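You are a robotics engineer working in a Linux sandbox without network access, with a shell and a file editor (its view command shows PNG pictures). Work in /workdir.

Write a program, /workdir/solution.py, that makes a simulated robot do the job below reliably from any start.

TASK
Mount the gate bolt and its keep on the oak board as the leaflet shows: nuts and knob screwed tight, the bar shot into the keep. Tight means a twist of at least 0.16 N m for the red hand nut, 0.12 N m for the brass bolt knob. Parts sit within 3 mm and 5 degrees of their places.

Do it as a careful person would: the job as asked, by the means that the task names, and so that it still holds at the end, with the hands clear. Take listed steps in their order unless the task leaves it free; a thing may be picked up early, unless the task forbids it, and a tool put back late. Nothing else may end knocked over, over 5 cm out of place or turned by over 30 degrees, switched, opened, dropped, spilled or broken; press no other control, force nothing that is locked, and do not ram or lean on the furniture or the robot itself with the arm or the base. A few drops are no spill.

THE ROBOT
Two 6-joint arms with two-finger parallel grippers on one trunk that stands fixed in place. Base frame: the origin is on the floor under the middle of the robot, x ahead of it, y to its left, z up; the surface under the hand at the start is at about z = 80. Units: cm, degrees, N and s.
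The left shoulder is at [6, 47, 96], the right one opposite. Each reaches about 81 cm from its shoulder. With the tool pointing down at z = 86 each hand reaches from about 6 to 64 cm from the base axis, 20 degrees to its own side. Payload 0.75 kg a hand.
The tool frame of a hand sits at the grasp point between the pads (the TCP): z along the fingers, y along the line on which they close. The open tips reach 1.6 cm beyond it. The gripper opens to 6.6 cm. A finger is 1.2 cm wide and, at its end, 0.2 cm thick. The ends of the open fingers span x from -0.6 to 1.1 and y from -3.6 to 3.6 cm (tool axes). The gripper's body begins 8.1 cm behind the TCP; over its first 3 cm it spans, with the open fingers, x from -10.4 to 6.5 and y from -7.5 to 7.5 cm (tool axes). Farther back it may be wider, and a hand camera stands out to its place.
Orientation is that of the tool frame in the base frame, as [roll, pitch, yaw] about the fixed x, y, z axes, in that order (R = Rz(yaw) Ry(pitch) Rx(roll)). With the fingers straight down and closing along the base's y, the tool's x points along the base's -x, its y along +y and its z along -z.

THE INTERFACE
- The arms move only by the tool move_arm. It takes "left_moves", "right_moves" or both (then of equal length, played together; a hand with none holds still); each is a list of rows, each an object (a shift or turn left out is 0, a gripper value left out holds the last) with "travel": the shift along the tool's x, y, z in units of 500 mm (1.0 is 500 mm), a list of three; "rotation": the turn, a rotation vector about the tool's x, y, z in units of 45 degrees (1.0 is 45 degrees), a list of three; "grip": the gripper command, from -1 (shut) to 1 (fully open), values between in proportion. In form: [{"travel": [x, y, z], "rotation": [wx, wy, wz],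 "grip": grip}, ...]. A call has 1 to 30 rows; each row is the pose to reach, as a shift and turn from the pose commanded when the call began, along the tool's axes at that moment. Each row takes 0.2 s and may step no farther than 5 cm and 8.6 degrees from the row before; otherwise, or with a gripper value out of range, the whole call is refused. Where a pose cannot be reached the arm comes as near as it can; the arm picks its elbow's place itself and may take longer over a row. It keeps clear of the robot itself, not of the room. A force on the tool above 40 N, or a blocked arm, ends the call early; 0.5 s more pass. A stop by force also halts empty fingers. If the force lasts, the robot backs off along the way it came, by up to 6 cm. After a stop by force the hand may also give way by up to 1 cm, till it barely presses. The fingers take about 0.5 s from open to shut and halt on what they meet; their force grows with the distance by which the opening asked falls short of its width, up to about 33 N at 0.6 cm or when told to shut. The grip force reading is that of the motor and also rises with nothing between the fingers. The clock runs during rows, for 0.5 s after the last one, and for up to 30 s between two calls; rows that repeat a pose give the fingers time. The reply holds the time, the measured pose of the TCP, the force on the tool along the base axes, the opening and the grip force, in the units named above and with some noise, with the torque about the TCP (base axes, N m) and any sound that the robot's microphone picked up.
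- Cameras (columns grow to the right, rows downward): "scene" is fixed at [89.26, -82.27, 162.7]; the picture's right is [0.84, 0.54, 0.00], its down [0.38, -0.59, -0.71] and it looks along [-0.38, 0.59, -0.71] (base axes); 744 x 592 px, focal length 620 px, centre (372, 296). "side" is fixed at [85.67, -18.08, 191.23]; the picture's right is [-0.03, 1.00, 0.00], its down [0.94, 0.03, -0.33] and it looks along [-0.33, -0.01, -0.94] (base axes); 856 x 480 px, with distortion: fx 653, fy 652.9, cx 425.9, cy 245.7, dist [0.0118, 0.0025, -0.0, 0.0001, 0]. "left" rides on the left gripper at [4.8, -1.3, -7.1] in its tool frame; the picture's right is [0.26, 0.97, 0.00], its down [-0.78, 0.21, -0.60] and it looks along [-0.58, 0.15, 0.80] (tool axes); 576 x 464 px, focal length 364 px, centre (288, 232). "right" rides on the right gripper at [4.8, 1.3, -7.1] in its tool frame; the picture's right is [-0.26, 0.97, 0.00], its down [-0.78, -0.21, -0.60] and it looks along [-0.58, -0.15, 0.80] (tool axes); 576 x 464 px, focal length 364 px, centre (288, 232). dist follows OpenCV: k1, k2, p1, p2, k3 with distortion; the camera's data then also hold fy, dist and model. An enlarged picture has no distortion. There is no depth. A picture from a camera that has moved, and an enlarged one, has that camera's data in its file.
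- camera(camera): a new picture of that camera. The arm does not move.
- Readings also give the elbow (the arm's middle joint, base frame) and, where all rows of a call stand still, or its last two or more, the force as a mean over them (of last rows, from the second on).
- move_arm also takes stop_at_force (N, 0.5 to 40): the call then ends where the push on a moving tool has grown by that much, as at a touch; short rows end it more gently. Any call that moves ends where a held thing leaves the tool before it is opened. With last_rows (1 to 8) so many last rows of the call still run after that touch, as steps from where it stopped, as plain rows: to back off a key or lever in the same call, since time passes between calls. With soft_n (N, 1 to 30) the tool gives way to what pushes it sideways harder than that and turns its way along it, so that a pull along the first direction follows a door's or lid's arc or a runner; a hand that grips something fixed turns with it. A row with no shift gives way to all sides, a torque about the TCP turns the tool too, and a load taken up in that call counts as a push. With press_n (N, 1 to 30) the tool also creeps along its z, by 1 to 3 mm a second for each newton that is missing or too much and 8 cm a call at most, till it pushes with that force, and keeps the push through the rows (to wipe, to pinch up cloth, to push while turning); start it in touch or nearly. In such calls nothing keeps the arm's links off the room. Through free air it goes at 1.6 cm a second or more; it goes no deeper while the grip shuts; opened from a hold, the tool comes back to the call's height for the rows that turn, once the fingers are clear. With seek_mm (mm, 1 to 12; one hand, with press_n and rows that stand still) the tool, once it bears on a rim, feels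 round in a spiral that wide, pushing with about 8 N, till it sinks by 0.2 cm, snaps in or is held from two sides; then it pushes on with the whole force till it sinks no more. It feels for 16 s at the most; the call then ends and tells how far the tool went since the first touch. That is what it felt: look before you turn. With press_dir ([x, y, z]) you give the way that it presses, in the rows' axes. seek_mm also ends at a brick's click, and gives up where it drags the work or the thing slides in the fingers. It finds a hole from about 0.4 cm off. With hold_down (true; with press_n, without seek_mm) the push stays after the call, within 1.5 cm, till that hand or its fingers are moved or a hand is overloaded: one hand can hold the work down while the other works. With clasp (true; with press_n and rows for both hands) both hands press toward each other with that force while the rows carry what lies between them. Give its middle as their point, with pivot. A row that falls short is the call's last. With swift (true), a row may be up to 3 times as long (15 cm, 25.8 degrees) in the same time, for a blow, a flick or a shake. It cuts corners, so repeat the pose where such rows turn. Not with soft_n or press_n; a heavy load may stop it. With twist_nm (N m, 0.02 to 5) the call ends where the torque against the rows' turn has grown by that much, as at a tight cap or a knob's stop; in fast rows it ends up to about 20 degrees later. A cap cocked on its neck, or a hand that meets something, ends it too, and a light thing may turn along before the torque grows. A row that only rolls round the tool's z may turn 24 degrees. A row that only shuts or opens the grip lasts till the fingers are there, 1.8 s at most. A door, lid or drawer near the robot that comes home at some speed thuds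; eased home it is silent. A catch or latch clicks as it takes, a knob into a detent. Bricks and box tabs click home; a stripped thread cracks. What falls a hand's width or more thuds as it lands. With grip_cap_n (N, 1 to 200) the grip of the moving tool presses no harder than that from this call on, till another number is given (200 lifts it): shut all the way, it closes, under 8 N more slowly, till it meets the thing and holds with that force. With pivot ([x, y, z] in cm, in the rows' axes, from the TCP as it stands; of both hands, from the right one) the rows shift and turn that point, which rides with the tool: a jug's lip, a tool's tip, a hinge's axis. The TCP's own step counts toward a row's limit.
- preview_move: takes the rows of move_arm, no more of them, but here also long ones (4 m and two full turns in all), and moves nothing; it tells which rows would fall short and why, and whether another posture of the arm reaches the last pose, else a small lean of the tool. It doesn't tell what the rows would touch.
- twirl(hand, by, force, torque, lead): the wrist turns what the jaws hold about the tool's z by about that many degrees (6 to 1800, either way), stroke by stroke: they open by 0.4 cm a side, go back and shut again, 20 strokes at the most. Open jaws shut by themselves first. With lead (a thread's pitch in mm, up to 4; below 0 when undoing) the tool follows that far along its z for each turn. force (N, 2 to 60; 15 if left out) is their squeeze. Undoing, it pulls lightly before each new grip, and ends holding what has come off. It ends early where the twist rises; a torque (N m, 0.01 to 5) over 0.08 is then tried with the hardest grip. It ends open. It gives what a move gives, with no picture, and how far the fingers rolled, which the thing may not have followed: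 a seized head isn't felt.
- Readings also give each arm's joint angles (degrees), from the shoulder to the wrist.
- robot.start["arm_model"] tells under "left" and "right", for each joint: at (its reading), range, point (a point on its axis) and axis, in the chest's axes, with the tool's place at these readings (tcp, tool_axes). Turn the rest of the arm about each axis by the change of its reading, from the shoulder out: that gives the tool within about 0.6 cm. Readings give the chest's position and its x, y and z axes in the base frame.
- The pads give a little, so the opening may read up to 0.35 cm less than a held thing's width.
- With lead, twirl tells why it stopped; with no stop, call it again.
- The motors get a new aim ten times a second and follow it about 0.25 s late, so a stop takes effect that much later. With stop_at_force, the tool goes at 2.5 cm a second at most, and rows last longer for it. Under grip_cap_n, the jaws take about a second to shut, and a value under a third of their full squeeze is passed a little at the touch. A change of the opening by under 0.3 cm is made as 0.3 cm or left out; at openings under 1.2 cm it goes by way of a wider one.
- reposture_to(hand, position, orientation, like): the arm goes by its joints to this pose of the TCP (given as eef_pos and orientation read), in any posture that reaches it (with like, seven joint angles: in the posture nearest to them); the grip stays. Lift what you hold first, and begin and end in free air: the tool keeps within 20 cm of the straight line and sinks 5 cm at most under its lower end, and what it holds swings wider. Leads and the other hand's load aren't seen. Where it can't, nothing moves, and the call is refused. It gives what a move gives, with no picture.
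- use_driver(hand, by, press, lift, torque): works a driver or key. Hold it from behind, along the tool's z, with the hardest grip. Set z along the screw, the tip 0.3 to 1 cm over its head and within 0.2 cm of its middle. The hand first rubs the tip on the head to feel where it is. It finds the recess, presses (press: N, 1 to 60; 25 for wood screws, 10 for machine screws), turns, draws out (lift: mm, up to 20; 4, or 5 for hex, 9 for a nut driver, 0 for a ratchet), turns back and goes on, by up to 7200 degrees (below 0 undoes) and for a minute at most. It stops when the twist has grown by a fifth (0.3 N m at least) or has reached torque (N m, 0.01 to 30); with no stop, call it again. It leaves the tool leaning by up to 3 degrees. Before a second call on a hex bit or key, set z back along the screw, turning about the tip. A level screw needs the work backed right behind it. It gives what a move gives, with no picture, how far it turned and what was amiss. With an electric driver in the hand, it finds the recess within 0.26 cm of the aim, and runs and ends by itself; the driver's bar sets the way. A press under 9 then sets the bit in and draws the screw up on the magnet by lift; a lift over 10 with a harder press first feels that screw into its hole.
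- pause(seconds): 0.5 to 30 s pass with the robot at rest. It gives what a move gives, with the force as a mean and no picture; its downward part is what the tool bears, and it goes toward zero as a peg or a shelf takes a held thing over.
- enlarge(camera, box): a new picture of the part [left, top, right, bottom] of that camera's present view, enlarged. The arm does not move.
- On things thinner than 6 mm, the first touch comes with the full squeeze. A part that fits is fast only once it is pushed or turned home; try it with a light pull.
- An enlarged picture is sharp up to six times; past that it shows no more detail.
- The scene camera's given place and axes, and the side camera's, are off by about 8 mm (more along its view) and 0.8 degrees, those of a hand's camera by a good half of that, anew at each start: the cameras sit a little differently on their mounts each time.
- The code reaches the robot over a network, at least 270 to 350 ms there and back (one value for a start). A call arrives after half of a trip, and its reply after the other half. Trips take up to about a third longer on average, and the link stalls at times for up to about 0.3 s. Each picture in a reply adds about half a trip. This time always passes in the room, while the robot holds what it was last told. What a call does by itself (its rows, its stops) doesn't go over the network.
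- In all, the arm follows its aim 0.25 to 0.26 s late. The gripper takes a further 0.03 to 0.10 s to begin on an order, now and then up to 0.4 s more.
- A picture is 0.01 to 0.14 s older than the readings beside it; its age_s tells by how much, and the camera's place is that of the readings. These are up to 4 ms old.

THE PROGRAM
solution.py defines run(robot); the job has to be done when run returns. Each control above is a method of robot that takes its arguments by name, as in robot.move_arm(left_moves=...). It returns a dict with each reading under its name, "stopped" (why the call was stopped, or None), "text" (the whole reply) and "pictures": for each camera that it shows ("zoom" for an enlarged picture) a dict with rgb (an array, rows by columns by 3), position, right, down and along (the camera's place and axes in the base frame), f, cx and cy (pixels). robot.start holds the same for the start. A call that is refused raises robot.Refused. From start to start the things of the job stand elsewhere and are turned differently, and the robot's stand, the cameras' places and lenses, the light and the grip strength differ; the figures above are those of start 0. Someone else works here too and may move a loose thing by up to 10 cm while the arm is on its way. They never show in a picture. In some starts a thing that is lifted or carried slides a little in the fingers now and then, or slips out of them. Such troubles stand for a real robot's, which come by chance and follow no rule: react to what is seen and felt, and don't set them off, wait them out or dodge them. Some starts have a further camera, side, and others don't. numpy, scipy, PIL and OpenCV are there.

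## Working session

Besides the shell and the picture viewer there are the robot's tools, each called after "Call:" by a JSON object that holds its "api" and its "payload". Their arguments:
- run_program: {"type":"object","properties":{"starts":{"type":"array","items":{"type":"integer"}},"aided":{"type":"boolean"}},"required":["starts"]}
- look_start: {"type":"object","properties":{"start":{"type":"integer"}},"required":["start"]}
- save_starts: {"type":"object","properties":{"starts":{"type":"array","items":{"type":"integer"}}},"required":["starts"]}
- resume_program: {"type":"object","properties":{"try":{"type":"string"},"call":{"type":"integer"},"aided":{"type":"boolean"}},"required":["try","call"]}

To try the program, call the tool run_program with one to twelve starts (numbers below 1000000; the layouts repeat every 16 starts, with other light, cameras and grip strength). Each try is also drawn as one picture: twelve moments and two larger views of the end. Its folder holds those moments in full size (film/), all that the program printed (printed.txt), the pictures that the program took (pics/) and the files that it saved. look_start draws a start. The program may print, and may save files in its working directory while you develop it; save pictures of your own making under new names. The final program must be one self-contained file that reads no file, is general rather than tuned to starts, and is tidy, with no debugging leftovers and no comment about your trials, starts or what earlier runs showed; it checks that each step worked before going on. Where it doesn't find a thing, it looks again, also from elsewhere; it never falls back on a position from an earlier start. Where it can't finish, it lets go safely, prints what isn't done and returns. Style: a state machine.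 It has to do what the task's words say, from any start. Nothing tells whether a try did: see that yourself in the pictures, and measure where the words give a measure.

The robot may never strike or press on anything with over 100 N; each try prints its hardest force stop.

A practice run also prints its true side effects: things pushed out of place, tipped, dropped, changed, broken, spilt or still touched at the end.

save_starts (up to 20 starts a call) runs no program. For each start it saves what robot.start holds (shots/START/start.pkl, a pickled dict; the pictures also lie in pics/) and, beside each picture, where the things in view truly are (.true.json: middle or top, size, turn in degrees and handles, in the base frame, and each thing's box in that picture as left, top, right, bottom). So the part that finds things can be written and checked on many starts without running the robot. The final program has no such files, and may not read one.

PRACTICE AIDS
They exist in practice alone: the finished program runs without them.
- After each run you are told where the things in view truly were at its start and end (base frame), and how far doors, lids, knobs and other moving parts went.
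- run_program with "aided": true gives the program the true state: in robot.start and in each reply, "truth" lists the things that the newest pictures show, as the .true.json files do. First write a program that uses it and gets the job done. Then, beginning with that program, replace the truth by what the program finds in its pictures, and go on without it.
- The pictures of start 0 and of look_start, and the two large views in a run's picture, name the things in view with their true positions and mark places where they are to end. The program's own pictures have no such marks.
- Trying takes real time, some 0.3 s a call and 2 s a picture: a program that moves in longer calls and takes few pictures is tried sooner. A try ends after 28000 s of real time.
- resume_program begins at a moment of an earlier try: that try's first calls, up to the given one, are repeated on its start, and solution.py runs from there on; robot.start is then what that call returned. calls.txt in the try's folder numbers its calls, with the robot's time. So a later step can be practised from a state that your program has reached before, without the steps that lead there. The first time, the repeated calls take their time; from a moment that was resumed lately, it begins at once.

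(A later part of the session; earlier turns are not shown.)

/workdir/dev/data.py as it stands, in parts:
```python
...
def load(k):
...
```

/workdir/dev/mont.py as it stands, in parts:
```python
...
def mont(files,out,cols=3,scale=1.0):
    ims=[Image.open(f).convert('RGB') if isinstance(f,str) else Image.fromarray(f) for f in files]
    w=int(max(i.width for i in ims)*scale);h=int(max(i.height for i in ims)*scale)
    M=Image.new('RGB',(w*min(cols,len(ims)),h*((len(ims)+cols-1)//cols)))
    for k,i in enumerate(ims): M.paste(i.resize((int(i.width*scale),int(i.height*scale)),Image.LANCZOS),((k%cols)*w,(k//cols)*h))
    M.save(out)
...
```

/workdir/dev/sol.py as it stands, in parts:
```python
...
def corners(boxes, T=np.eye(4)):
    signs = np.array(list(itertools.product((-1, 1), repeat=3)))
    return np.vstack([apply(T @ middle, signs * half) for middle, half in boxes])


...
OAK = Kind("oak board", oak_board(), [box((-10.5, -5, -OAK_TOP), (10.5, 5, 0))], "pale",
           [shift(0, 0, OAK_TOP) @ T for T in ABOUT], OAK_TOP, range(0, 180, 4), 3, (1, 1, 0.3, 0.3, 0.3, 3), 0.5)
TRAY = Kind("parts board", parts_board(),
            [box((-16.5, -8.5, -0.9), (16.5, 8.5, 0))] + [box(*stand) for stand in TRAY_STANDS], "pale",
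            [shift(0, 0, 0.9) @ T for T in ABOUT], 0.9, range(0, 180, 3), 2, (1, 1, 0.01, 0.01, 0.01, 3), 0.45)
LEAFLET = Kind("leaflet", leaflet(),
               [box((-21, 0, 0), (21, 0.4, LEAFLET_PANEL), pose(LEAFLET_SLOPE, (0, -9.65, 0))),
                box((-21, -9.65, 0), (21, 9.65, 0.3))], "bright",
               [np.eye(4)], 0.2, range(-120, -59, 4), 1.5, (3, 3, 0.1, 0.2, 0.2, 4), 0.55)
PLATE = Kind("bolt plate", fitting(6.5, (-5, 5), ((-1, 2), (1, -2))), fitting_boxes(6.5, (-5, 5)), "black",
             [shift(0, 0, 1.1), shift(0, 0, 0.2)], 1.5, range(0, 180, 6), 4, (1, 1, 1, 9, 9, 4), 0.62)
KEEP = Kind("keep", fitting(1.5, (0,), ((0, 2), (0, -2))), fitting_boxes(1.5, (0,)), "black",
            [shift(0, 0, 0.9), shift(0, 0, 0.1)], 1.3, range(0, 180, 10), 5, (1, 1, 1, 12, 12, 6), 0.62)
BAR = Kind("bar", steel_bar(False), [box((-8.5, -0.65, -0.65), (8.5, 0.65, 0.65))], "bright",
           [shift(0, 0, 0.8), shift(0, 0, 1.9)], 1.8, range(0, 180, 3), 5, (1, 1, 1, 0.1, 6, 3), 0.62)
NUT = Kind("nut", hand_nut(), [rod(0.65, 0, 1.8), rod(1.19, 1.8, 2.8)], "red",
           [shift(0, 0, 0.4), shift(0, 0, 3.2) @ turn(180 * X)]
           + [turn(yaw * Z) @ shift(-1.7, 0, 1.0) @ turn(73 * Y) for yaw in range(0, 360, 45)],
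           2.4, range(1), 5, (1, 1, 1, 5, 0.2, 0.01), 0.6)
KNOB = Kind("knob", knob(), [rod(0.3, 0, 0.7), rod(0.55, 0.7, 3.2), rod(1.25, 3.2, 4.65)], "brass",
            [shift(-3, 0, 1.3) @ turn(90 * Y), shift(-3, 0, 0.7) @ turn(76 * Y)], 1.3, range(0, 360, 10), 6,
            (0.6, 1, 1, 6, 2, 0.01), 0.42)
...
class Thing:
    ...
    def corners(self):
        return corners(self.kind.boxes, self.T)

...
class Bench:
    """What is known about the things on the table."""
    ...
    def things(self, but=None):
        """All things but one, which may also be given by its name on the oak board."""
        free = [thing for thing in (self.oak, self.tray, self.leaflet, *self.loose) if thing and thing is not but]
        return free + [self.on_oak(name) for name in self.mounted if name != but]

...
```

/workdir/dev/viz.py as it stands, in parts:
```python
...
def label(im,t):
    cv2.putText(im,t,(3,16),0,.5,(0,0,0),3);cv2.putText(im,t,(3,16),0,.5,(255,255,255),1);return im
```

```bash
cd /workdir; cat dev/src/40_calib.py dev/src/50_find.py
```

```text
# ---------------------------------------------------------------- calibration

def measure_mount(arm):
    """Finds where the camera sits on the hand, from the fingers at three openings."""
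    sights = []
    for opening in (4.2, 2.2, arm.WIDEST):
        arm.jaws(opening)
        view = arm.look()
        view.T, view.covered[:] = arm.mount, False
        sights.append((fingers(arm.width), view))
    spans = (1.2, 0.8, 0.5, 0.3, 0.15, 0.1)
    T, share = surest(fit(sights, shift(arm.mount[:3, 2] * d), [0.8] * 3 + [0.6] * 3, spans, np.eye(4))
                      for d in (0, -1, 1))
    if share > 0.5:
        arm.mount = inv(T) @ arm.mount
    return share > 0.5


def level_grid(low, high, z, scale):
    x, y = np.meshgrid(np.arange(low[0], high[0], 1 / scale), np.arange(low[1], high[1], 1 / scale))
    return np.stack([x, y, np.full_like(x, z)], -1)


def from_above(view, grid):
    """The picture laid onto a grid of points, and which of them it shows."""
    uv = np.clip(view.project(grid), -5, 5000).astype("f4")
    return cv2.remap(view.rgb, uv, None, cv2.INTER_CUBIC, borderMode=cv2.BORDER_REPLICATE), view.shows(grid)


def table_matches(views):
    """Spots on the table seen in two pictures: the two pictures' numbers and the two rays."""
    low, scale = np.array([15, -50]), 10
    grid, sift, found = level_grid(low, (80, 60), TABLE, scale), cv2.SIFT_create(contrastThreshold=0.01), []
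    for view in views:
        image, shown = from_above(view, grid)
        wooden = shown & (image[..., 0].astype(int) - image[..., 2] > 50) & (view.depth(grid) < 50)
        spots, codes = sift.detectAndCompute(image[..., 1].copy(), cv2.erode(wooden.astype("u1"), np.ones((9, 9))))
        xy = np.array([spot.pt for spot in spots]).reshape(-1, 2) / scale + low
        rays = (np.c_[xy, np.full(len(xy), TABLE)] - view.T[:3, 3]) @ view.T[:3, :3]
        found.append((xy, rays / rays[:, 2:], codes))
    matches = []
    for i, j in itertools.combinations(range(len(views)), 2):
        (xy1, rays1, codes1), (xy2, rays2, codes2) = found[i], found[j]
        if min(len(xy1), len(xy2)) < 10:
            continue
        pairs = [(m.queryIdx, m.trainIdx) for m, second in cv2.BFMatcher().knnMatch(codes1, codes2, k=2)
                 if m.distance < 0.85 * second.distance and np.linalg.norm(xy1[m.queryIdx] - xy2[m.trainIdx]) < 8]
        if len(pairs) >= 10:
            a, b = np.array(pairs).T
            agree = np.flatnonzero(cv2.findHomography(xy1[a], xy2[b], cv2.RANSAC, 0.12)[1])
            if len(agree) >= 10:
                matches += [(i, j, *rays1[a[k]], *rays2[b[k]]) for k in agree[::1 + len(agree) // 30]]
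    return np.array(matches).reshape(-1, 8)


def measure_joints(arms, views):
    """Finds the joints' offsets that bring all pictures of the table into agreement."""
    matches = table_matches(views)
    first, second = matches[:, :2].T.astype(int)
    sigma = np.r_[np.tile([0.7, 1.0, 1.0, 2.5, 2.5, 2.0], len(arms)),
                  np.tile([0.1, 0.15, 0.15, 0.3, 0.3, 0.3], len(views))]

    def cameras(x):
        offsets, play = np.split(x.reshape(-1, 6), [len(arms)])
        return np.array([view.arm.chain.forward(view.read + offsets[arms.index(view.arm)] + extra) @ view.arm.mount
                         for view, extra in zip(views, play)])

    def misfit(x):
        C = cameras(x)
        d = np.einsum("nij,nj->ni", C[first, :3, :3], matches[:, 2:5])
        P = C[first, :3, 3] + d * ((TABLE - C[first, 2, 3]) / d[:, 2])[:, None]
        Q = np.einsum("nji,nj->ni", C[second, :3, :3], P - C[second, :3, 3])
        return ((Q[:, :2] / Q[:, 2:] - matches[:, 5:7]) * views[0].f).ravel()

    x = np.zeros(len(sigma))
    for tolerance in (30, 10, 4, 2, 1, 1):
        r = misfit(x)
        J = np.stack([(misfit(x + 1e-3 * e) - r) / 1e-3 for e in np.eye(len(x))], 1)
        w = 1 / (1 + (r / tolerance) ** 2)
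        x -= np.linalg.solve(J.T @ (J * w[:, None]) + np.diag(sigma ** -2), J.T @ (w * r) + x / sigma ** 2)
    for arm, offsets in zip(arms, x.reshape(-1, 6)):
        arm.offsets = offsets.copy()
    for view, T in zip(views, cameras(x)):
        view.T = T
    good = np.abs(misfit(x)).reshape(-1, 2).max(1) < 1.5
    return [sum(views[i].arm is arm or views[j].arm is arm for i, j in zip(first[good], second[good]))
            for arm in arms]


# ---------------------------------------------------------------- finding things

def box(lo, hi, T=np.eye(4)):
    """A box as the pose of its middle and its half sizes."""
    return T @ shift(np.add(lo, hi) / 2), np.subtract(hi, lo) / 2


def rod(radius, lo, hi):
    return box((-radius, -radius, lo), (radius, radius, hi))


def corners(boxes, T=np.eye(4)):
    signs = np.array(list(itertools.product((-1, 1), repeat=3)))
    return np.vstack([apply(T @ middle, signs * half) for middle, half in boxes])


def fitting_boxes(half, guides):
    return [box((-half, -2.9, 0), (half, 2.9, SHEET))] + [
        box((x - 1, -GUIDE_OUT, 0), (x + 1, GUIDE_OUT, GUIDE_TOP)) for x in guides]


@dataclass(eq=False)
class Kind:
    """What a thing looks like, and how it is searched for."""
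    name: str
    shape: Shape
    boxes: list
    colour: str
    rests: list  # the poses in which it may lie on a level, the usual one first
    height: float  # at which its outline is seen from above
    yaws: range
    scale: float  # of the search, in points a cm
    sigma: tuple
    sure: float  # the share of its edges that has to be found


ABOUT = [np.eye(4), turn(180 * Z)]
OAK = Kind("oak board", oak_board(), [box((-10.5, -5, -OAK_TOP), (10.5, 5, 0))], "pale",
           [shift(0, 0, OAK_TOP) @ T for T in ABOUT], OAK_TOP, range(0, 180, 4), 3, (1, 1, 0.3, 0.3, 0.3, 3), 0.5)
TRAY = Kind("parts board", parts_board(),
            [box((-16.5, -8.5, -0.9), (16.5, 8.5, 0))] + [box(*stand) for stand in TRAY_STANDS], "pale",
            [shift(0, 0, 0.9) @ T for T in ABOUT], 0.9, range(0, 180, 3), 2, (1, 1, 0.01, 0.01, 0.01, 3), 0.45)
LEAFLET = Kind("leaflet", leaflet(),
               [box((-21, 0, 0), (21, 0.4, LEAFLET_PANEL), pose(LEAFLET_SLOPE, (0, -9.65, 0))),
                box((-21, -9.65, 0), (21, 9.65, 0.3))], "bright",
               [np.eye(4)], 0.2, range(-120, -59, 4), 1.5, (3, 3, 0.1, 0.2, 0.2, 4), 0.55)
PLATE = Kind("bolt plate", fitting(6.5, (-5, 5), ((-1, 2), (1, -2))), fitting_boxes(6.5, (-5, 5)), "black",
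             [shift(0, 0, 1.1), shift(0, 0, 0.2)], 1.5, range(0, 180, 6), 4, (1, 1, 1, 9, 9, 4), 0.62)
KEEP = Kind("keep", fitting(1.5, (0,), ((0, 2), (0, -2))), fitting_boxes(1.5, (0,)), "black",
            [shift(0, 0, 0.9), shift(0, 0, 0.1)], 1.3, range(0, 180, 10), 5, (1, 1, 1, 12, 12, 6), 0.62)
BAR = Kind("bar", steel_bar(False), [box((-8.5, -0.65, -0.65), (8.5, 0.65, 0.65))], "bright",
           [shift(0, 0, 0.8), shift(0, 0, 1.9)], 1.8, range(0, 180, 3), 5, (1, 1, 1, 0.1, 6, 3), 0.62)
NUT = Kind("nut", hand_nut(), [rod(0.65, 0, 1.8), rod(1.19, 1.8, 2.8)], "red",
           [shift(0, 0, 0.4), shift(0, 0, 3.2) @ turn(180 * X)]
           + [turn(yaw * Z) @ shift(-1.7, 0, 1.0) @ turn(73 * Y) for yaw in range(0, 360, 45)],
           2.4, range(1), 5, (1, 1, 1, 5, 0.2, 0.01), 0.6)
KNOB = Kind("knob", knob(), [rod(0.3, 0, 0.7), rod(0.55, 0.7, 3.2), rod(1.25, 3.2, 4.65)], "brass",
            [shift(-3, 0, 1.3) @ turn(90 * Y), shift(-3, 0, 0.7) @ turn(76 * Y)], 1.3, range(0, 360, 10), 6,
            (0.6, 1, 1, 6, 2, 0.01), 0.42)
BAR_WITH_HOLE = steel_bar(True)


@dataclass(eq=False)
class Thing:
    kind: Kind
    T: np.ndarray

    @property
    def corners(self):
        return corners(self.kind.boxes, self.T)

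    @property
    def middle(self):
        return (self.corners.min(0) + self.corners.max(0)) / 2

    @property
    def boxes(self):
        return [(self.T @ middle, half) for middle, half in self.kind.boxes]


def edge_field(image):
    """Edges as vectors of twice their angle, so that it doesn't count which side is the brighter one."""
    g = cv2.Sobel(image, -1, 1, 0) + 1j * cv2.Sobel(image, -1, 0, 1)
    return (g * g).reshape(*image.shape[:2], -1).sum(2)


def colour_map(view, colour):
    """How well each pixel of a picture matches a named colour; light is judged against the wood in it."""
    if not view.colours:
        R, G, B = np.moveaxis(view.smooth(0.7), 2, 0)
        warm, red = (R - B) / (R + B + 20), ramp((R - G) / (R + G + 20), 0.22, 0.32) * ramp(B / (G + 1), 0.6, 0.8)
        light, grey = G / np.median(np.r_[G[warm > 0.25], 150]), ramp(np.abs(warm), 0.2, 0.1)
        golden = cv2.erode(ramp(warm, 0.12, 0.22) * ramp(G / (R + 1), 0.55, 0.65), np.ones((3, 3)))
        glinting = ramp(np.sqrt(np.abs(edge_field(np.log(G + 40)))), 0.2, 0.9)
        maps = dict(black=grey * ramp(light, 1.1, 0.7), bright=grey * ramp(light, 0.55, 0.8), red=red,
                    pale=ramp(warm, 0.12, 0.18) * ramp(warm, 0.4, 0.32), brass=golden * glinting,
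                    table=ramp(warm, 0.2, 0.3) * (1 - red))
        view.colours = {name: (255 * value).astype("u1") for name, value in maps.items()}
    return view.colours[colour]


def plan_view(views, colour, grid):
    """The colour and the edges of all pictures on one level grid; steep, near pictures count most."""
    total, shade, edges = np.full(grid.shape[:2], 1e-3), 0, 0
    for view in views:
        uv = np.clip(view.project(grid), -5, 5000).astype("f4")
        height = view.T[2, 3] - grid[0, 0, 2]
        weight = (height / np.linalg.norm(grid - view.T[:3, 3], axis=2)) ** 8 * (30 / height) ** 2
        weight *= cv2.erode(view.shows(grid).astype("u1"), np.ones((3, 3)))
        field = edge_field(np.log(cv2.remap(view.smooth(0.7), uv, None, cv2.INTER_LINEAR) + 60))
        total, edges = total + weight, edges + weight * field / (np.abs(field) + 0.6)
        shade = shade + weight * cv2.remap(colour_map(view, colour), uv, None, cv2.INTER_LINEAR) / 255
    return (shade / total).astype("f4"), edges / total


def footprint(boxes, T, scale, margin=1.5):
    """The boxes at that pose as seen from above: a square mask round the origin."""
    half = int((np.linalg.norm(corners(boxes, T)[:, :2], axis=1).max() + margin) * scale)
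    mask = np.zeros((2 * half + 1,) * 2, "u1")
    for part in boxes:
        outline = corners([part], T)[:, :2] * scale + half
        cv2.fillConvexPoly(mask, cv2.convexHull((16 * outline).astype("i4")), 255, cv2.LINE_AA, 4)
    return cv2.erode(mask, np.ones((2, 2))).astype("f4") / 255


def under(boxes, grid, margin):
    """Which points of a level grid lie under or over these boxes."""
    mask = np.zeros(grid.shape[:2], "u1")
    scale = 1 / (grid[0, 1, 0] - grid[0, 0, 0])
    for middle, half in boxes:
        outline = (corners([(middle, half + margin)])[:, :2] - grid[0, 0, :2]) * scale
        cv2.fillConvexPoly(mask, cv2.convexHull((16 * outline).astype("i4")), 1, shift=4)
    return mask > 0


def likely_places(kind, views, region, level, count, taken=()):
    """Where a thing's outline best matches the view from above: poses on that level, with their scores."""
    grid = level_grid(*region, level + kind.height, kind.scale)
    shade, edges = plan_view(views, kind.colour, grid)
    scores = []
    for yaw in kind.yaws:
        body = footprint(kind.boxes, turn(yaw * Z) @ kind.rests[0], kind.scale)
        rim = cv2.dilate(body, np.ones((2 * int(max(2, kind.scale)) + 1,) * 2)) - body
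        outline = edge_field(cv2.GaussianBlur(body, (0, 0), 0.6))
        outline /= np.abs(outline).sum()
        layers = (shade, body / body.sum() - 0.7 * rim / rim.sum()), (edges.real, outline.real), (
            edges.imag, outline.imag)
        scores.append(sum(cv2.filter2D(image.astype("f4"), -1, pattern, borderType=cv2.BORDER_CONSTANT)
                          for image, pattern in layers))
    score, best = np.max(scores, 0), np.argmax(scores, 0)
    score[under(taken, grid, 0.1)] = -1
    places = []
    for _ in range(count):
        at = np.unravel_index(score.argmax(), score.shape)
        if score[at] > 0.3:
            places.append((pose(rot(kind.yaws[best[at]] * Z), (*grid[at][:2], level)), score[at]))
        score[np.linalg.norm(grid - grid[at], axis=2) < 2.0] = -1
    return places


def examine(kind, T, views, shape=None):
    """Fits a thing to the pictures that show it best; its share is judged in each of them by itself."""
    P = corners(kind.boxes, T)
    worth = [view.shows(P).mean() ** 2 * view.f / np.linalg.norm(P.mean(0) - view.T[:3, 3]) ** 2 for view in views]
    sights = [(shape or kind.shape, views[i]) for i in np.argsort(worth)[::-1][:4] if worth[i] > 0.2 * max(worth)]
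    T, _ = fit(sights, T, kind.sigma, np.array([1.0, 0.7, 0.5, 0.35, 0.25]) * kind.sigma[1])
    shares = [fit([sight], T, np.minimum(kind.sigma, [0.2] * 3 + [1] * 3), (0.3, 0.2))[1] for sight in sights]
    return T, np.mean(shares or [0])


def search(kind, views, region, level, taken=(), count=3):
    """The likeliest pose of a thing in a region, and the share of its edges that the pictures show."""
    found = []
    for place, score in likely_places(kind, views, region, level, count, taken):
        tries = [examine(kind, place @ rest, views) for rest in kind.rests]
        T, share = tries[np.argmax([share - 0.03 * bool(i) for i, (_, share) in enumerate(tries)])]
        if share > kind.sure:
            found.append((score + share, T, share))
    return max(found, key=lambda f: f[0])[1:] if found else (None, 0.0)


def hole_up(bar, views):
    """The bar's pose, rolled so that its z comes out of the face with the hole."""
    evidence = []
    for quarter in range(4):
        T = bar @ turn(90 * quarter * X)
        line = apply(T, np.c_[np.linspace(-2, 2, 41), np.zeros(41), np.full(41, 0.65)])
        dips, weights = [0.15], [1.0]
        for view in views:
            to_eye = view.T[:3, 3] - line[20]
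            size = unit(to_eye) @ T[:3, 2] * view.f / np.linalg.norm(to_eye)
            if size > 3 and view.shows(line[10:31]).all():
                own, _ = fit([(BAR.shape, view)], T, (0.01, 0.3, 0.3, 0.1, 1, 1), (0.4, 0.25))
                uv = view.project(apply(own @ inv(T), line)).astype("f4")
                light = cv2.remap(view.smooth(0.7), uv[None], None, cv2.INTER_LINEAR)[0, :, 1]
                dips.append(1 - (light[13:28].min() + 10) / (np.percentile(light, 40) + 10))
                weights.append(min(size, 12) ** 2 / 9)
        evidence.append(np.average(dips, weights=weights))
    return bar @ turn(90 * np.argmax(evidence) * X)


class Bench:
    """What is known about the things on the table."""

    def __init__(self):
        self.oak = self.tray = self.leaflet = None
        self.loose, self.mounted = [], {}  # mounted: name -> Thing with its pose on the oak board
        self.grid = level_grid((14, -50), (70, 54), TABLE, 2)
        self.table, self.front = np.zeros(self.grid.shape[:2], bool), 14.0

    def on_oak(self, name):
        return Thing(self.mounted[name].kind, self.oak.T @ self.mounted[name].T)

    def things(self, but=None):
        """All things but one, which may also be given by its name on the oak board."""
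        free = [thing for thing in (self.oak, self.tray, self.leaflet, *self.loose) if thing and thing is not but]
        return free + [self.on_oak(name) for name in self.mounted if name != but]

    def assembly(self, but=None):
        """The shape of the oak board with what is mounted on it."""
        members = [(thing.kind.shape, thing.T) for name, thing in self.mounted.items() if name != but]
        return Group([(OAK.shape, np.eye(4))] + members)

    def survey(self, views, wanted):
        """Finds the boards, the leaflet and the loose parts of the wanted kinds; returns what it missed."""
        wood = plan_view(views, "table", self.grid)[0] > 0.6
        self.front = self.grid[0, np.argmax(wood[40:-40].mean(0) > 0.5), 0]
        self.table = cv2.morphologyEx(wood.astype("u1"), cv2.MORPH_CLOSE, np.ones((2, 2))) > 0
        region = (self.front - 3, -50), (70, 54)
        finds = [search(OAK, views, region, TABLE)] if not self.mounted else [
            examine(OAK, place @ rest, views, self.assembly())
            for place, _ in likely_places(OAK, views, region, TABLE, 3) for rest in OAK.rests]
        T, share = surest(finds + ([examine(OAK, self.oak.T, views, self.assembly())] if self.oak else []))
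        if share < OAK.sure:
            return [OAK]
        self.oak = Thing(OAK, T)
        T, _ = search(TRAY, views, region, TABLE)
        self.tray = self.tray if T is None else Thing(TRAY, T)
        T, _ = search(LEAFLET, views, ((self.front - 1, -90), (75, 90)), TABLE, count=4)
        self.leaflet = self.leaflet if T is None else Thing(LEAFLET, T)
        self.loose, missed = [], []
        for kind in wanted:
            thing = self.find(kind, views, region)
            if thing:
                self.loose.append(thing)
            else:
                missed.append(kind)
        return missed

    def find(self, kind, views, region, but=None):
        """A loose part that is not yet known: on the table, or else on the oak board."""
        known = [thing for thing in self.things(but) if thing.kind not in (OAK, TRAY, LEAFLET)]
        taken = [part for thing in known if thing.kind.colour == kind.colour for part in thing.boxes]
        beside = self.oak.boxes + (self.leaflet.boxes if self.leaflet else [])
        T, _ = search(kind, views, region, TABLE, taken + beside, 2 if kind is NUT else 4)
        if T is None:
            near = self.oak.corners[:, :2]
            T, _ = search(kind, views, (near.min(0) - 4, near.max(0) + 4), TABLE + OAK_TOP, taken)
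        if T is None:
            return None
        return Thing(kind, hole_up(T, views) if kind is BAR else T)
```

```bash
cd /workdir; cat solution.py; echo ------; cat dev/rec.py; echo ------; cat dev/data.py; echo -----; cat dev/expl.py; echo -----; cat dev/pics.py; echo ----; cat dev/viz.py; echo ----; cat /tmp/d.py; ls /tmp/*.pkl; ls runs
```

```text
import sys;sys.path.insert(0,'/workdir/dev')
from expl import *
def job(R):
    arms=[Arm(R,s) for s in ('right','left')];views=[]
    for a in arms:
        a.swing_to(a.joints_for(pointing_down([15,a.sign*30,113])))
    for a in arms:
        R.tag='survey'
        P=((17,24,112,0,0),(18,4,111,-10,0),(31,2,107,-20,0),(30,12,107,55,0),(40,8,105,0,12),(42,22,110,0,8),(30,18,111,0,0))+(((40,35,110,0,8),(26,36,112,20,0)) if a.sign>0 else ())
        for i,(x,y,z,yaw,lean) in enumerate(P):
            a.swing_to(a.joints_for(shift(x,y*a.sign,z)@turn(-lean*Y)@pointing_down((0,0,0),yaw*a.sign)))
            if i==2:R.tag='jaws';print('mount',measure_mount(a));R.tag='survey'
            views.append(a.look())
        a.swing_to(a.joints_for(pointing_down([15,a.sign*30,113])))
    print('matches',measure_joints(arms,views))
    R.tag='scene';R.camera(camera='scene');R.enlarge(camera='scene',box=[0,230,400,592])
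    pickle.dump(dict(off=[a.offsets for a in arms],mount=[a.mount for a in arms],views=[(v.T,v.arm.side,v.width) for v in views]),open('cal.pkl','wb'))
run=recorded(job)
------
"""development wrapper: records every call"""
import pickle,cv2,time,numpy as np,traceback
np.set_printoptions(precision=2,suppress=True,linewidth=200)
def pack(r):
    r=dict(r);r['pictures']={k:dict(p,rgb=cv2.imencode('.png',p['rgb'])[1]) for k,p in (r.get('pictures') or {}).items()};return r
def unpack(r):
    r=dict(r);r['pictures']={k:dict(p,rgb=cv2.imdecode(p['rgb'],1)) for k,p in r['pictures'].items()};return r
class Rec:
    def __init__(s,robot,replay=None):
        s.old=[]
        if replay:s.old=pickle.load(open('/workdir/runs/'+replay[0]+'/log.pkl','rb'))[:replay[1]+1]
        s.robot=robot;s.start=unpack(s.old[0][2]) if s.old else robot.start;s.Refused=robot.Refused;s.log=[('start',{},pack(s.start),'')];s.tag='';s.n=0;s.truth={}
        s.note(s.start)
    def note(s,r):
        if r.get('truth'):s.last_truth=r['truth']
    def __getattr__(s,name):
        if name.startswith('_') or name=='last_truth':raise AttributeError(name)
        def call(**kw):
            try:
                if s.n+1<len(s.old):
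                    assert s.old[s.n+1][0]==name,(s.n,name,s.old[s.n+1][0]);r=unpack(s.old[s.n+1][2])
                else:r=getattr(s.robot,name)(**kw)
            except s.Refused as e:print('REFUSED',name,e);raise
            s.n+=1;s.log.append((name,kw,pack(r),s.tag));s.note(r)
            if r.get('stopped'):print(f'   [{s.n}] {name} stopped:',r['stopped'])
            return r
        return call
    def dump(s):pickle.dump(s.log,open('log.pkl','wb'))
def recorded(f,replay=None):
    def run(robot):
        R=Rec(robot,replay)
        try:f(R)
        except Exception:print(traceback.format_exc()[-1500:])
        finally:R.dump()
    return run
------
from expl import *
import glob
from mont import mont
from viz import *
def load(k):
    d=sorted(glob.glob(f'/workdir/runs/01[56]_start{32+k}/cal.pkl'))[-1][:-8]
    L=pickle.load(open(d+'/log.pkl','rb'));C=pickle.load(open(d+'/cal.pkl','rb'))
    class Rb:start=unpack(L[0][2])
    arms={s:Arm(Rb,s) for s in('right','left')}
    for a,o,m in zip(arms.values(),C['off'],C['mount']):a.offsets,a.mount=o,m
    pics=[list(unpack(r)['pictures'].values())[0] for n,kw,r,t in L if n=='camera' and t=='survey']
    views=[]
    for p,(T,side,w) in zip(pics,C['views']):
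        v=View(p);v.T,v.arm,v.width=T,arms[side],w;v.arm.mask_fingers(v);views.append(v)
    TR={}
    for n,kw,r,t in L:
        seen=r.get('truth') or []
        for nm in {t['name'] for t in seen}:
            l=[t for t in seen if t['name']==nm]
            if len(l)>=len(TR.get(nm,[])):TR[nm]=l
    scene=[View(list(unpack(r)['pictures'].values())[0]) for n,kw,r,t in L if t=='scene']
    return arms,views,TR,scene
-----
from sol import *
from rec import *
def setup(R,sides=('right','left')):
    arms=[Arm(R,s) for s in sides];views=[]
    for a in arms:
        a.swing_to(a.joints_for(pointing_down([a.T[0,3],a.T[1,3],max(a.T[2,3],111)])));a.swing_to(a.joints_for(pointing_down([15,a.sign*30,113])))
    for a in arms:
        R.tag='survey'
        for i,(x,y,z,yaw,lean) in enumerate(((17,24,112,0,0),(18,4,111,-10,0),(31,2,107,-20,0),(40,8,105,0,12),(31,17,110,0,0),(30,12,107,55,0))+(((40,32,106,0,12),(28,36,110,0,0)) if a.sign>0 else ())):
            a.swing_to(a.joints_for(shift(x,y*a.sign,z)@turn(-lean*Y)@pointing_down((0,0,0),yaw*a.sign)))
            if i==2:R.tag='jaws';print('mount',measure_mount(a),a.mount[:3,3]);R.tag='survey'
            views.append(a.look())
        a.swing_to(a.joints_for(pointing_down([15,a.sign*30,113])))
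    print('matches',measure_joints(arms,views),[a.offsets for a in arms])
    for v in views:v.arm.mask_fingers(v)
    return arms,views
def truth(R,name,near=None):
    T=[t for t in R.last_truth if t['name']==name]
    if near is not None:T=sorted(T,key=lambda t:np.linalg.norm(np.array(t['centre'])-near))[:1]
    return [(t['centre'],t['yaw'],t['tilt']) for t in T]
def ball(T,r,h):return apply(T,[[x,y,z] for x in(-r,r) for y in(-r,r) for z in(0,h)])
def brief(T):return np.r_[T[:3,3],T[:2,2]*57.3]
-----
import sys;sys.path.insert(0,'/workdir/dev')
from expl import *
from mont import mont
from viz import *
ims=[]
L=pickle.load(open(f'runs/{sys.argv[1]}/log.pkl','rb'))
for i,(n,kw,r,t) in enumerate(L):
    if n in('camera','enlarge') and int(sys.argv[2])<=i<=int(sys.argv[3]):
        p=list(unpack(r)['pictures'].values())[0];ims.append(label(p['rgb'],f'{i} {t}'))
mont(ims[:20],'/tmp/a.png',5,.6)
----
import numpy as np,cv2
def overlay(view,items,edge_points,crop=True,size=560,gamma=.7):
    pts=[edge_points(s,T,view) for s,T in items]
    uv=np.vstack([p[1] for p in pts]);kind=np.concatenate([p[3] for p in pts])
    if crop and len(uv):
        c=(uv.min(0)+uv.max(0))/2;h=(uv.max(0)-uv.min(0)).max()/2*1.12+6
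    else: c=view.size/2;h=view.size.max()/2
    k=size/2/h
    M=np.array([[k,0,size/2-k*c[0]],[0,k,size/2-k*c[1]]])
    im=cv2.warpAffine((255*(view.rgb/255.)**gamma).astype('u1'),M,(size,size),flags=cv2.INTER_CUBIC)
    if view.covered is not None:
        m=cv2.warpAffine(view.covered.astype('u1'),M,(size,size));im[cv2.morphologyEx(m,cv2.MORPH_GRADIENT,np.ones((2,2)))>0]=(255,0,255)
    for p,kd in zip(uv,kind):
        q=M@[*p,1];cv2.circle(im,(int(q[0]*16),int(q[1]*16)),20,(0,255,0) if kd else (0,80,255),-1,cv2.LINE_AA,4)
    return im
def label(im,t):
    cv2.putText(im,t,(3,16),0,.5,(0,0,0),3);cv2.putText(im,t,(3,16),0,.5,(255,255,255),1);return im
----
import sys;sys.path.insert(0,'/workdir/dev')
from data import *
import time,sol
NAMES={OAK:'oak sample board',TRAY:'gate bolt parts board',PLATE:'bolt plate',KEEP:'bolt keep',BAR:'square steel bar',NUT:'red hand nut',KNOB:'brass bolt knob'}
S=sol.search;shares=[]
def search(kind,*a,**k):
    r=S(kind,*a,**k);shares.append((r[0],r[1]));return r
sol.search=search
for k in map(int,sys.argv[1:]):
    arms,views,TR,scene=load(k);t0=time.time();B=Bench();missed=B.survey(views,[PLATE,KEEP,NUT,NUT,NUT,BAR,KNOB]);o=[]
    off=B.oak.T[:3,3]-TR[NAMES[OAK]][0]['centre']-[0,0,1.1]
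    for th in [B.oak,B.tray]+B.loose:
        if th is None:o.append('NONE');continue
        K=th.kind;c=apply(th.T,(corners(K.boxes).min(0)+corners(K.boxes).max(0))/2)
        t=min(TR[NAMES[K]],key=lambda t:np.linalg.norm(t['centre']-c));d=c-t['centre']-off*[1,1,0]
        sh=[s for T,s in shares if T is not None and np.allclose(T[:3,3],th.T[:3,3])][-1]
        o.append(f"{K.name[-4:]} {sh:.2f} d{np.linalg.norm(d[:2]):.1f}"+(f" t{angle(th.T[:3,2],Z):.0f}:{t['tilt']}" if abs(angle(th.T[:3,2],Z)-t['tilt'])>3 else '')+(f" YAW{angle_about(Z,X,th.T[:3,0]):.0f}" if K in(OAK,TRAY) and th.T[1,0]>0 else ''))
    print(k,f'{time.time()-t0:.0f}s',B.front,B.leaflet is not None,[m.name for m in missed],'|'.join(o))
    pickle.dump(dict(oak=B.oak.T,tray=B.tray.T,leaflet=B.leaflet.T,loose=[(t.kind.name,t.T) for t in B.loose],table=B.table,front=B.front),open(f'/tmp/bench{k}.pkl','wb'))
/tmp/bench0.pkl
/tmp/bench1.pkl
/tmp/bench10.pkl
/tmp/bench11.pkl
/tmp/bench12.pkl
/tmp/bench13.pkl
/tmp/bench14.pkl
/tmp/bench15.pkl
/tmp/bench2.pkl
/tmp/bench3.pkl
/tmp/bench4.pkl
/tmp/bench5.pkl
/tmp/bench6.pkl
/tmp/bench7.pkl
/tmp/bench8.pkl
/tmp/bench9.pkl
/tmp/sfm.pkl
002_start1
003_start2
004_start0
005_start0
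005_start4
006_start0
007_start16
007_start17
007_start18
007_start19
008_start17
008_start20
008_start29
009_start17
010_start17
011_start17
011_start29
012_start17
013_start17
014_start17
015_start32
015_start33
015_start34
015_start35
015_start36
015_start37
015_start38
015_start39
016_start32
016_start34
016_start39
016_start40
016_start41
016_start42
016_start43
016_start44
016_start45
016_start46
016_start47
```

View /workdir/start0/pics/000_scene.png

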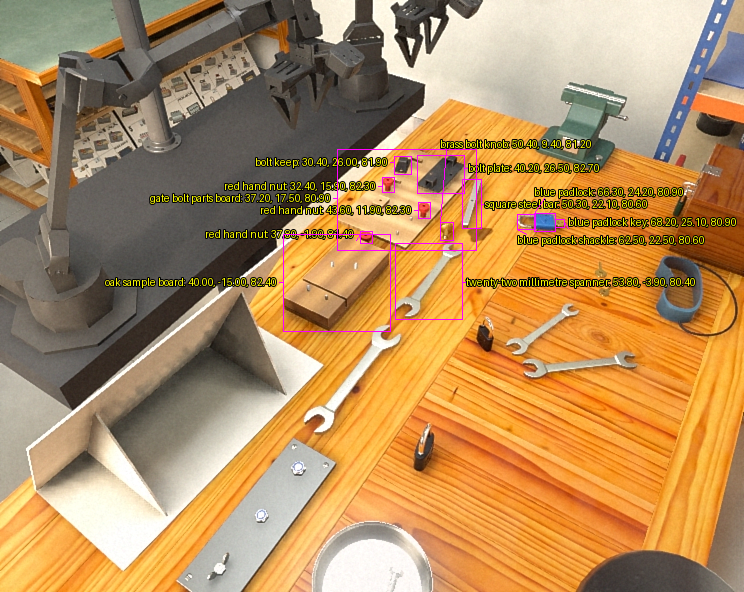

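```bash
cd /workdir; mkdir -p dev/bench; cp /tmp/bench*.pkl dev/bench/; cat > dev/lay.py <<'E'
import sys;sys.path.insert(0,'/workdir/dev')
from data import *
import sol
KINDS={k.name:k for k in (PLATE,KEEP,NUT,BAR,KNOB)}
def bench(k):
    d=pickle.load(open(f'/workdir/dev/bench/bench{k}.pkl','rb'));B=Bench()
    B.oak,B.tray,B.leaflet=Thing(OAK,d['oak']),Thing(TRAY,d['tray']),Thing(LEAFLET,d['leaflet'])
    B.loose=[Thing(KINDS[n],T) for n,T in d['loose']];B.table,B.front=d['table'],d['front'];return B
def draw(B,s=4,extra=()):
    im=np.full((56*s,104*s,3),90,'u1')
    im[cv2.resize(B.table.astype('u1').T[::-1,::-1].copy(),(104*s,56*s),interpolation=0)>0]=(200,140,70)
    px=lambda P:np.c_[(54-P[:,1])*s,(70-P[:,0])*s]
    col={OAK:(160,120,80),TRAY:(230,200,160),LEAFLET:(255,255,255),PLATE:(0,0,0),KEEP:(30,30,30),NUT:(255,0,0),BAR:(150,170,200),KNOB:(255,255,0)}
    for t in list(B.things())+list(extra):
        for b in t.boxes:
            h=cv2.convexHull((16*px(corners([b]))).astype('i4'));cv2.fillConvexPoly(im,h,col[t.kind],cv2.LINE_AA,4);cv2.polylines(im,[h],True,(60,60,60),1,cv2.LINE_AA,4)
    for sg in(1,-1):cv2.circle(im,(int((54-47*sg)*s),int((70-6)*s)),int(59*s),(0,255,0),1)
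    return im
if __name__=='__main__':
    mont([label(draw(bench(k)),str(k)) for k in range(16)],'/tmp/a.png',4,1)
E
python dev/lay.py; cat dev/mont.py; python - <<'E'
import sys;sys.path.insert(0,'/workdir/dev')
from data import *
arms,v,T,s=load(0)
for a in arms.values():print(a.chain.low,a.chain.high,a.chain.shoulder,a.chain.points,a.chain.axes,a.mount)
print({k:v[0] for k,v in T.items() if 'nut' in k or 'plate' in k})
E
```

```text
import sys
from PIL import Image
def mont(files,out,cols=3,scale=1.0):
    ims=[Image.open(f).convert('RGB') if isinstance(f,str) else Image.fromarray(f) for f in files]
    w=int(max(i.width for i in ims)*scale);h=int(max(i.height for i in ims)*scale)
    M=Image.new('RGB',(w*min(cols,len(ims)),h*((len(ims)+cols-1)//cols)))
    for k,i in enumerate(ims): M.paste(i.resize((int(i.width*scale),int(i.height*scale)),Image.LANCZOS),((k%cols)*w,(k//cols)*h))
    M.save(out)
if __name__=='__main__': mont(sys.argv[4:],sys.argv[1],int(sys.argv[2]),float(sys.argv[3]))
[-175. -104.    2. -175. -105. -175.] [175.  70. 178. 175. 126. 175.] [  5.99 -46.99  96.  ] [[  5.99 -46.99  91.19]
 [  5.99 -46.99  96.  ]
 [ 18.51 -28.67 117.05]
 [ 29.64 -12.42 120.48]
 [ 35.19  -4.28 122.2 ]
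 [ 41.02   4.24 123.99]] [[ 0.    0.    1.  ]
 [-0.83  0.56  0.  ]
 [-0.83  0.56  0.  ]
 [ 0.56  0.81  0.17]
 [-0.83  0.56  0.  ]
 [ 0.56  0.81  0.17]] [[-0.26 -0.78 -0.57  4.79]
 [ 0.97 -0.21 -0.15  0.95]
 [-0.   -0.59  0.81 -7.31]
 [ 0.    0.    0.    1.  ]]
[-175. -104.    2. -175. -105. -175.] [175.  70. 178. 175. 126. 175.] [ 6.01 47.01 96.  ] [[  6.01  47.01  91.2 ]
 [  6.01  47.01  96.  ]
 [ 13.29  40.78 125.05]
 [ 28.48  27.77 124.66]
 [ 36.07  21.27 124.47]
 [ 44.02  14.46 124.28]] [[ 0.    0.   -1.  ]
 [ 0.65  0.76  0.  ]
 [ 0.65  0.76  0.  ]
 [-0.76  0.65  0.02]
 [ 0.65  0.76 -0.  ]
 [-0.76  0.65  0.02]] [[ 0.25 -0.78 -0.58  5.41]
 [ 0.97  0.2   0.15 -1.86]
 [-0.   -0.6   0.8  -7.73]
 [ 0.    0.    0.    1.  ]]
{'red hand nut': {'name': 'red hand nut', 'centre': [32.4, 15.9, 82.3], 'size': [2.4, 2.4, 2.8], 'yaw': 136.0, 'tilt': 0, 'foot_top_z': [80.9, 83.7]}, 'bolt plate': {'name': 'bolt plate', 'centre': [40.2, 26.5, 82.7], 'size': [13.0, 5.8, 2.0], 'yaw': -90.0, 'tilt': 0, 'foot_top_z': [81.7, 83.7]}, 'large lock nut': {'name': 'large lock nut', 'centre': [57.0, -50.5, 81.3], 'size': [2.2, 1.9, 1.0], 'yaw': -90.0, 'tilt': 0, 'foot_top_z': [80.8, 81.8]}}
```

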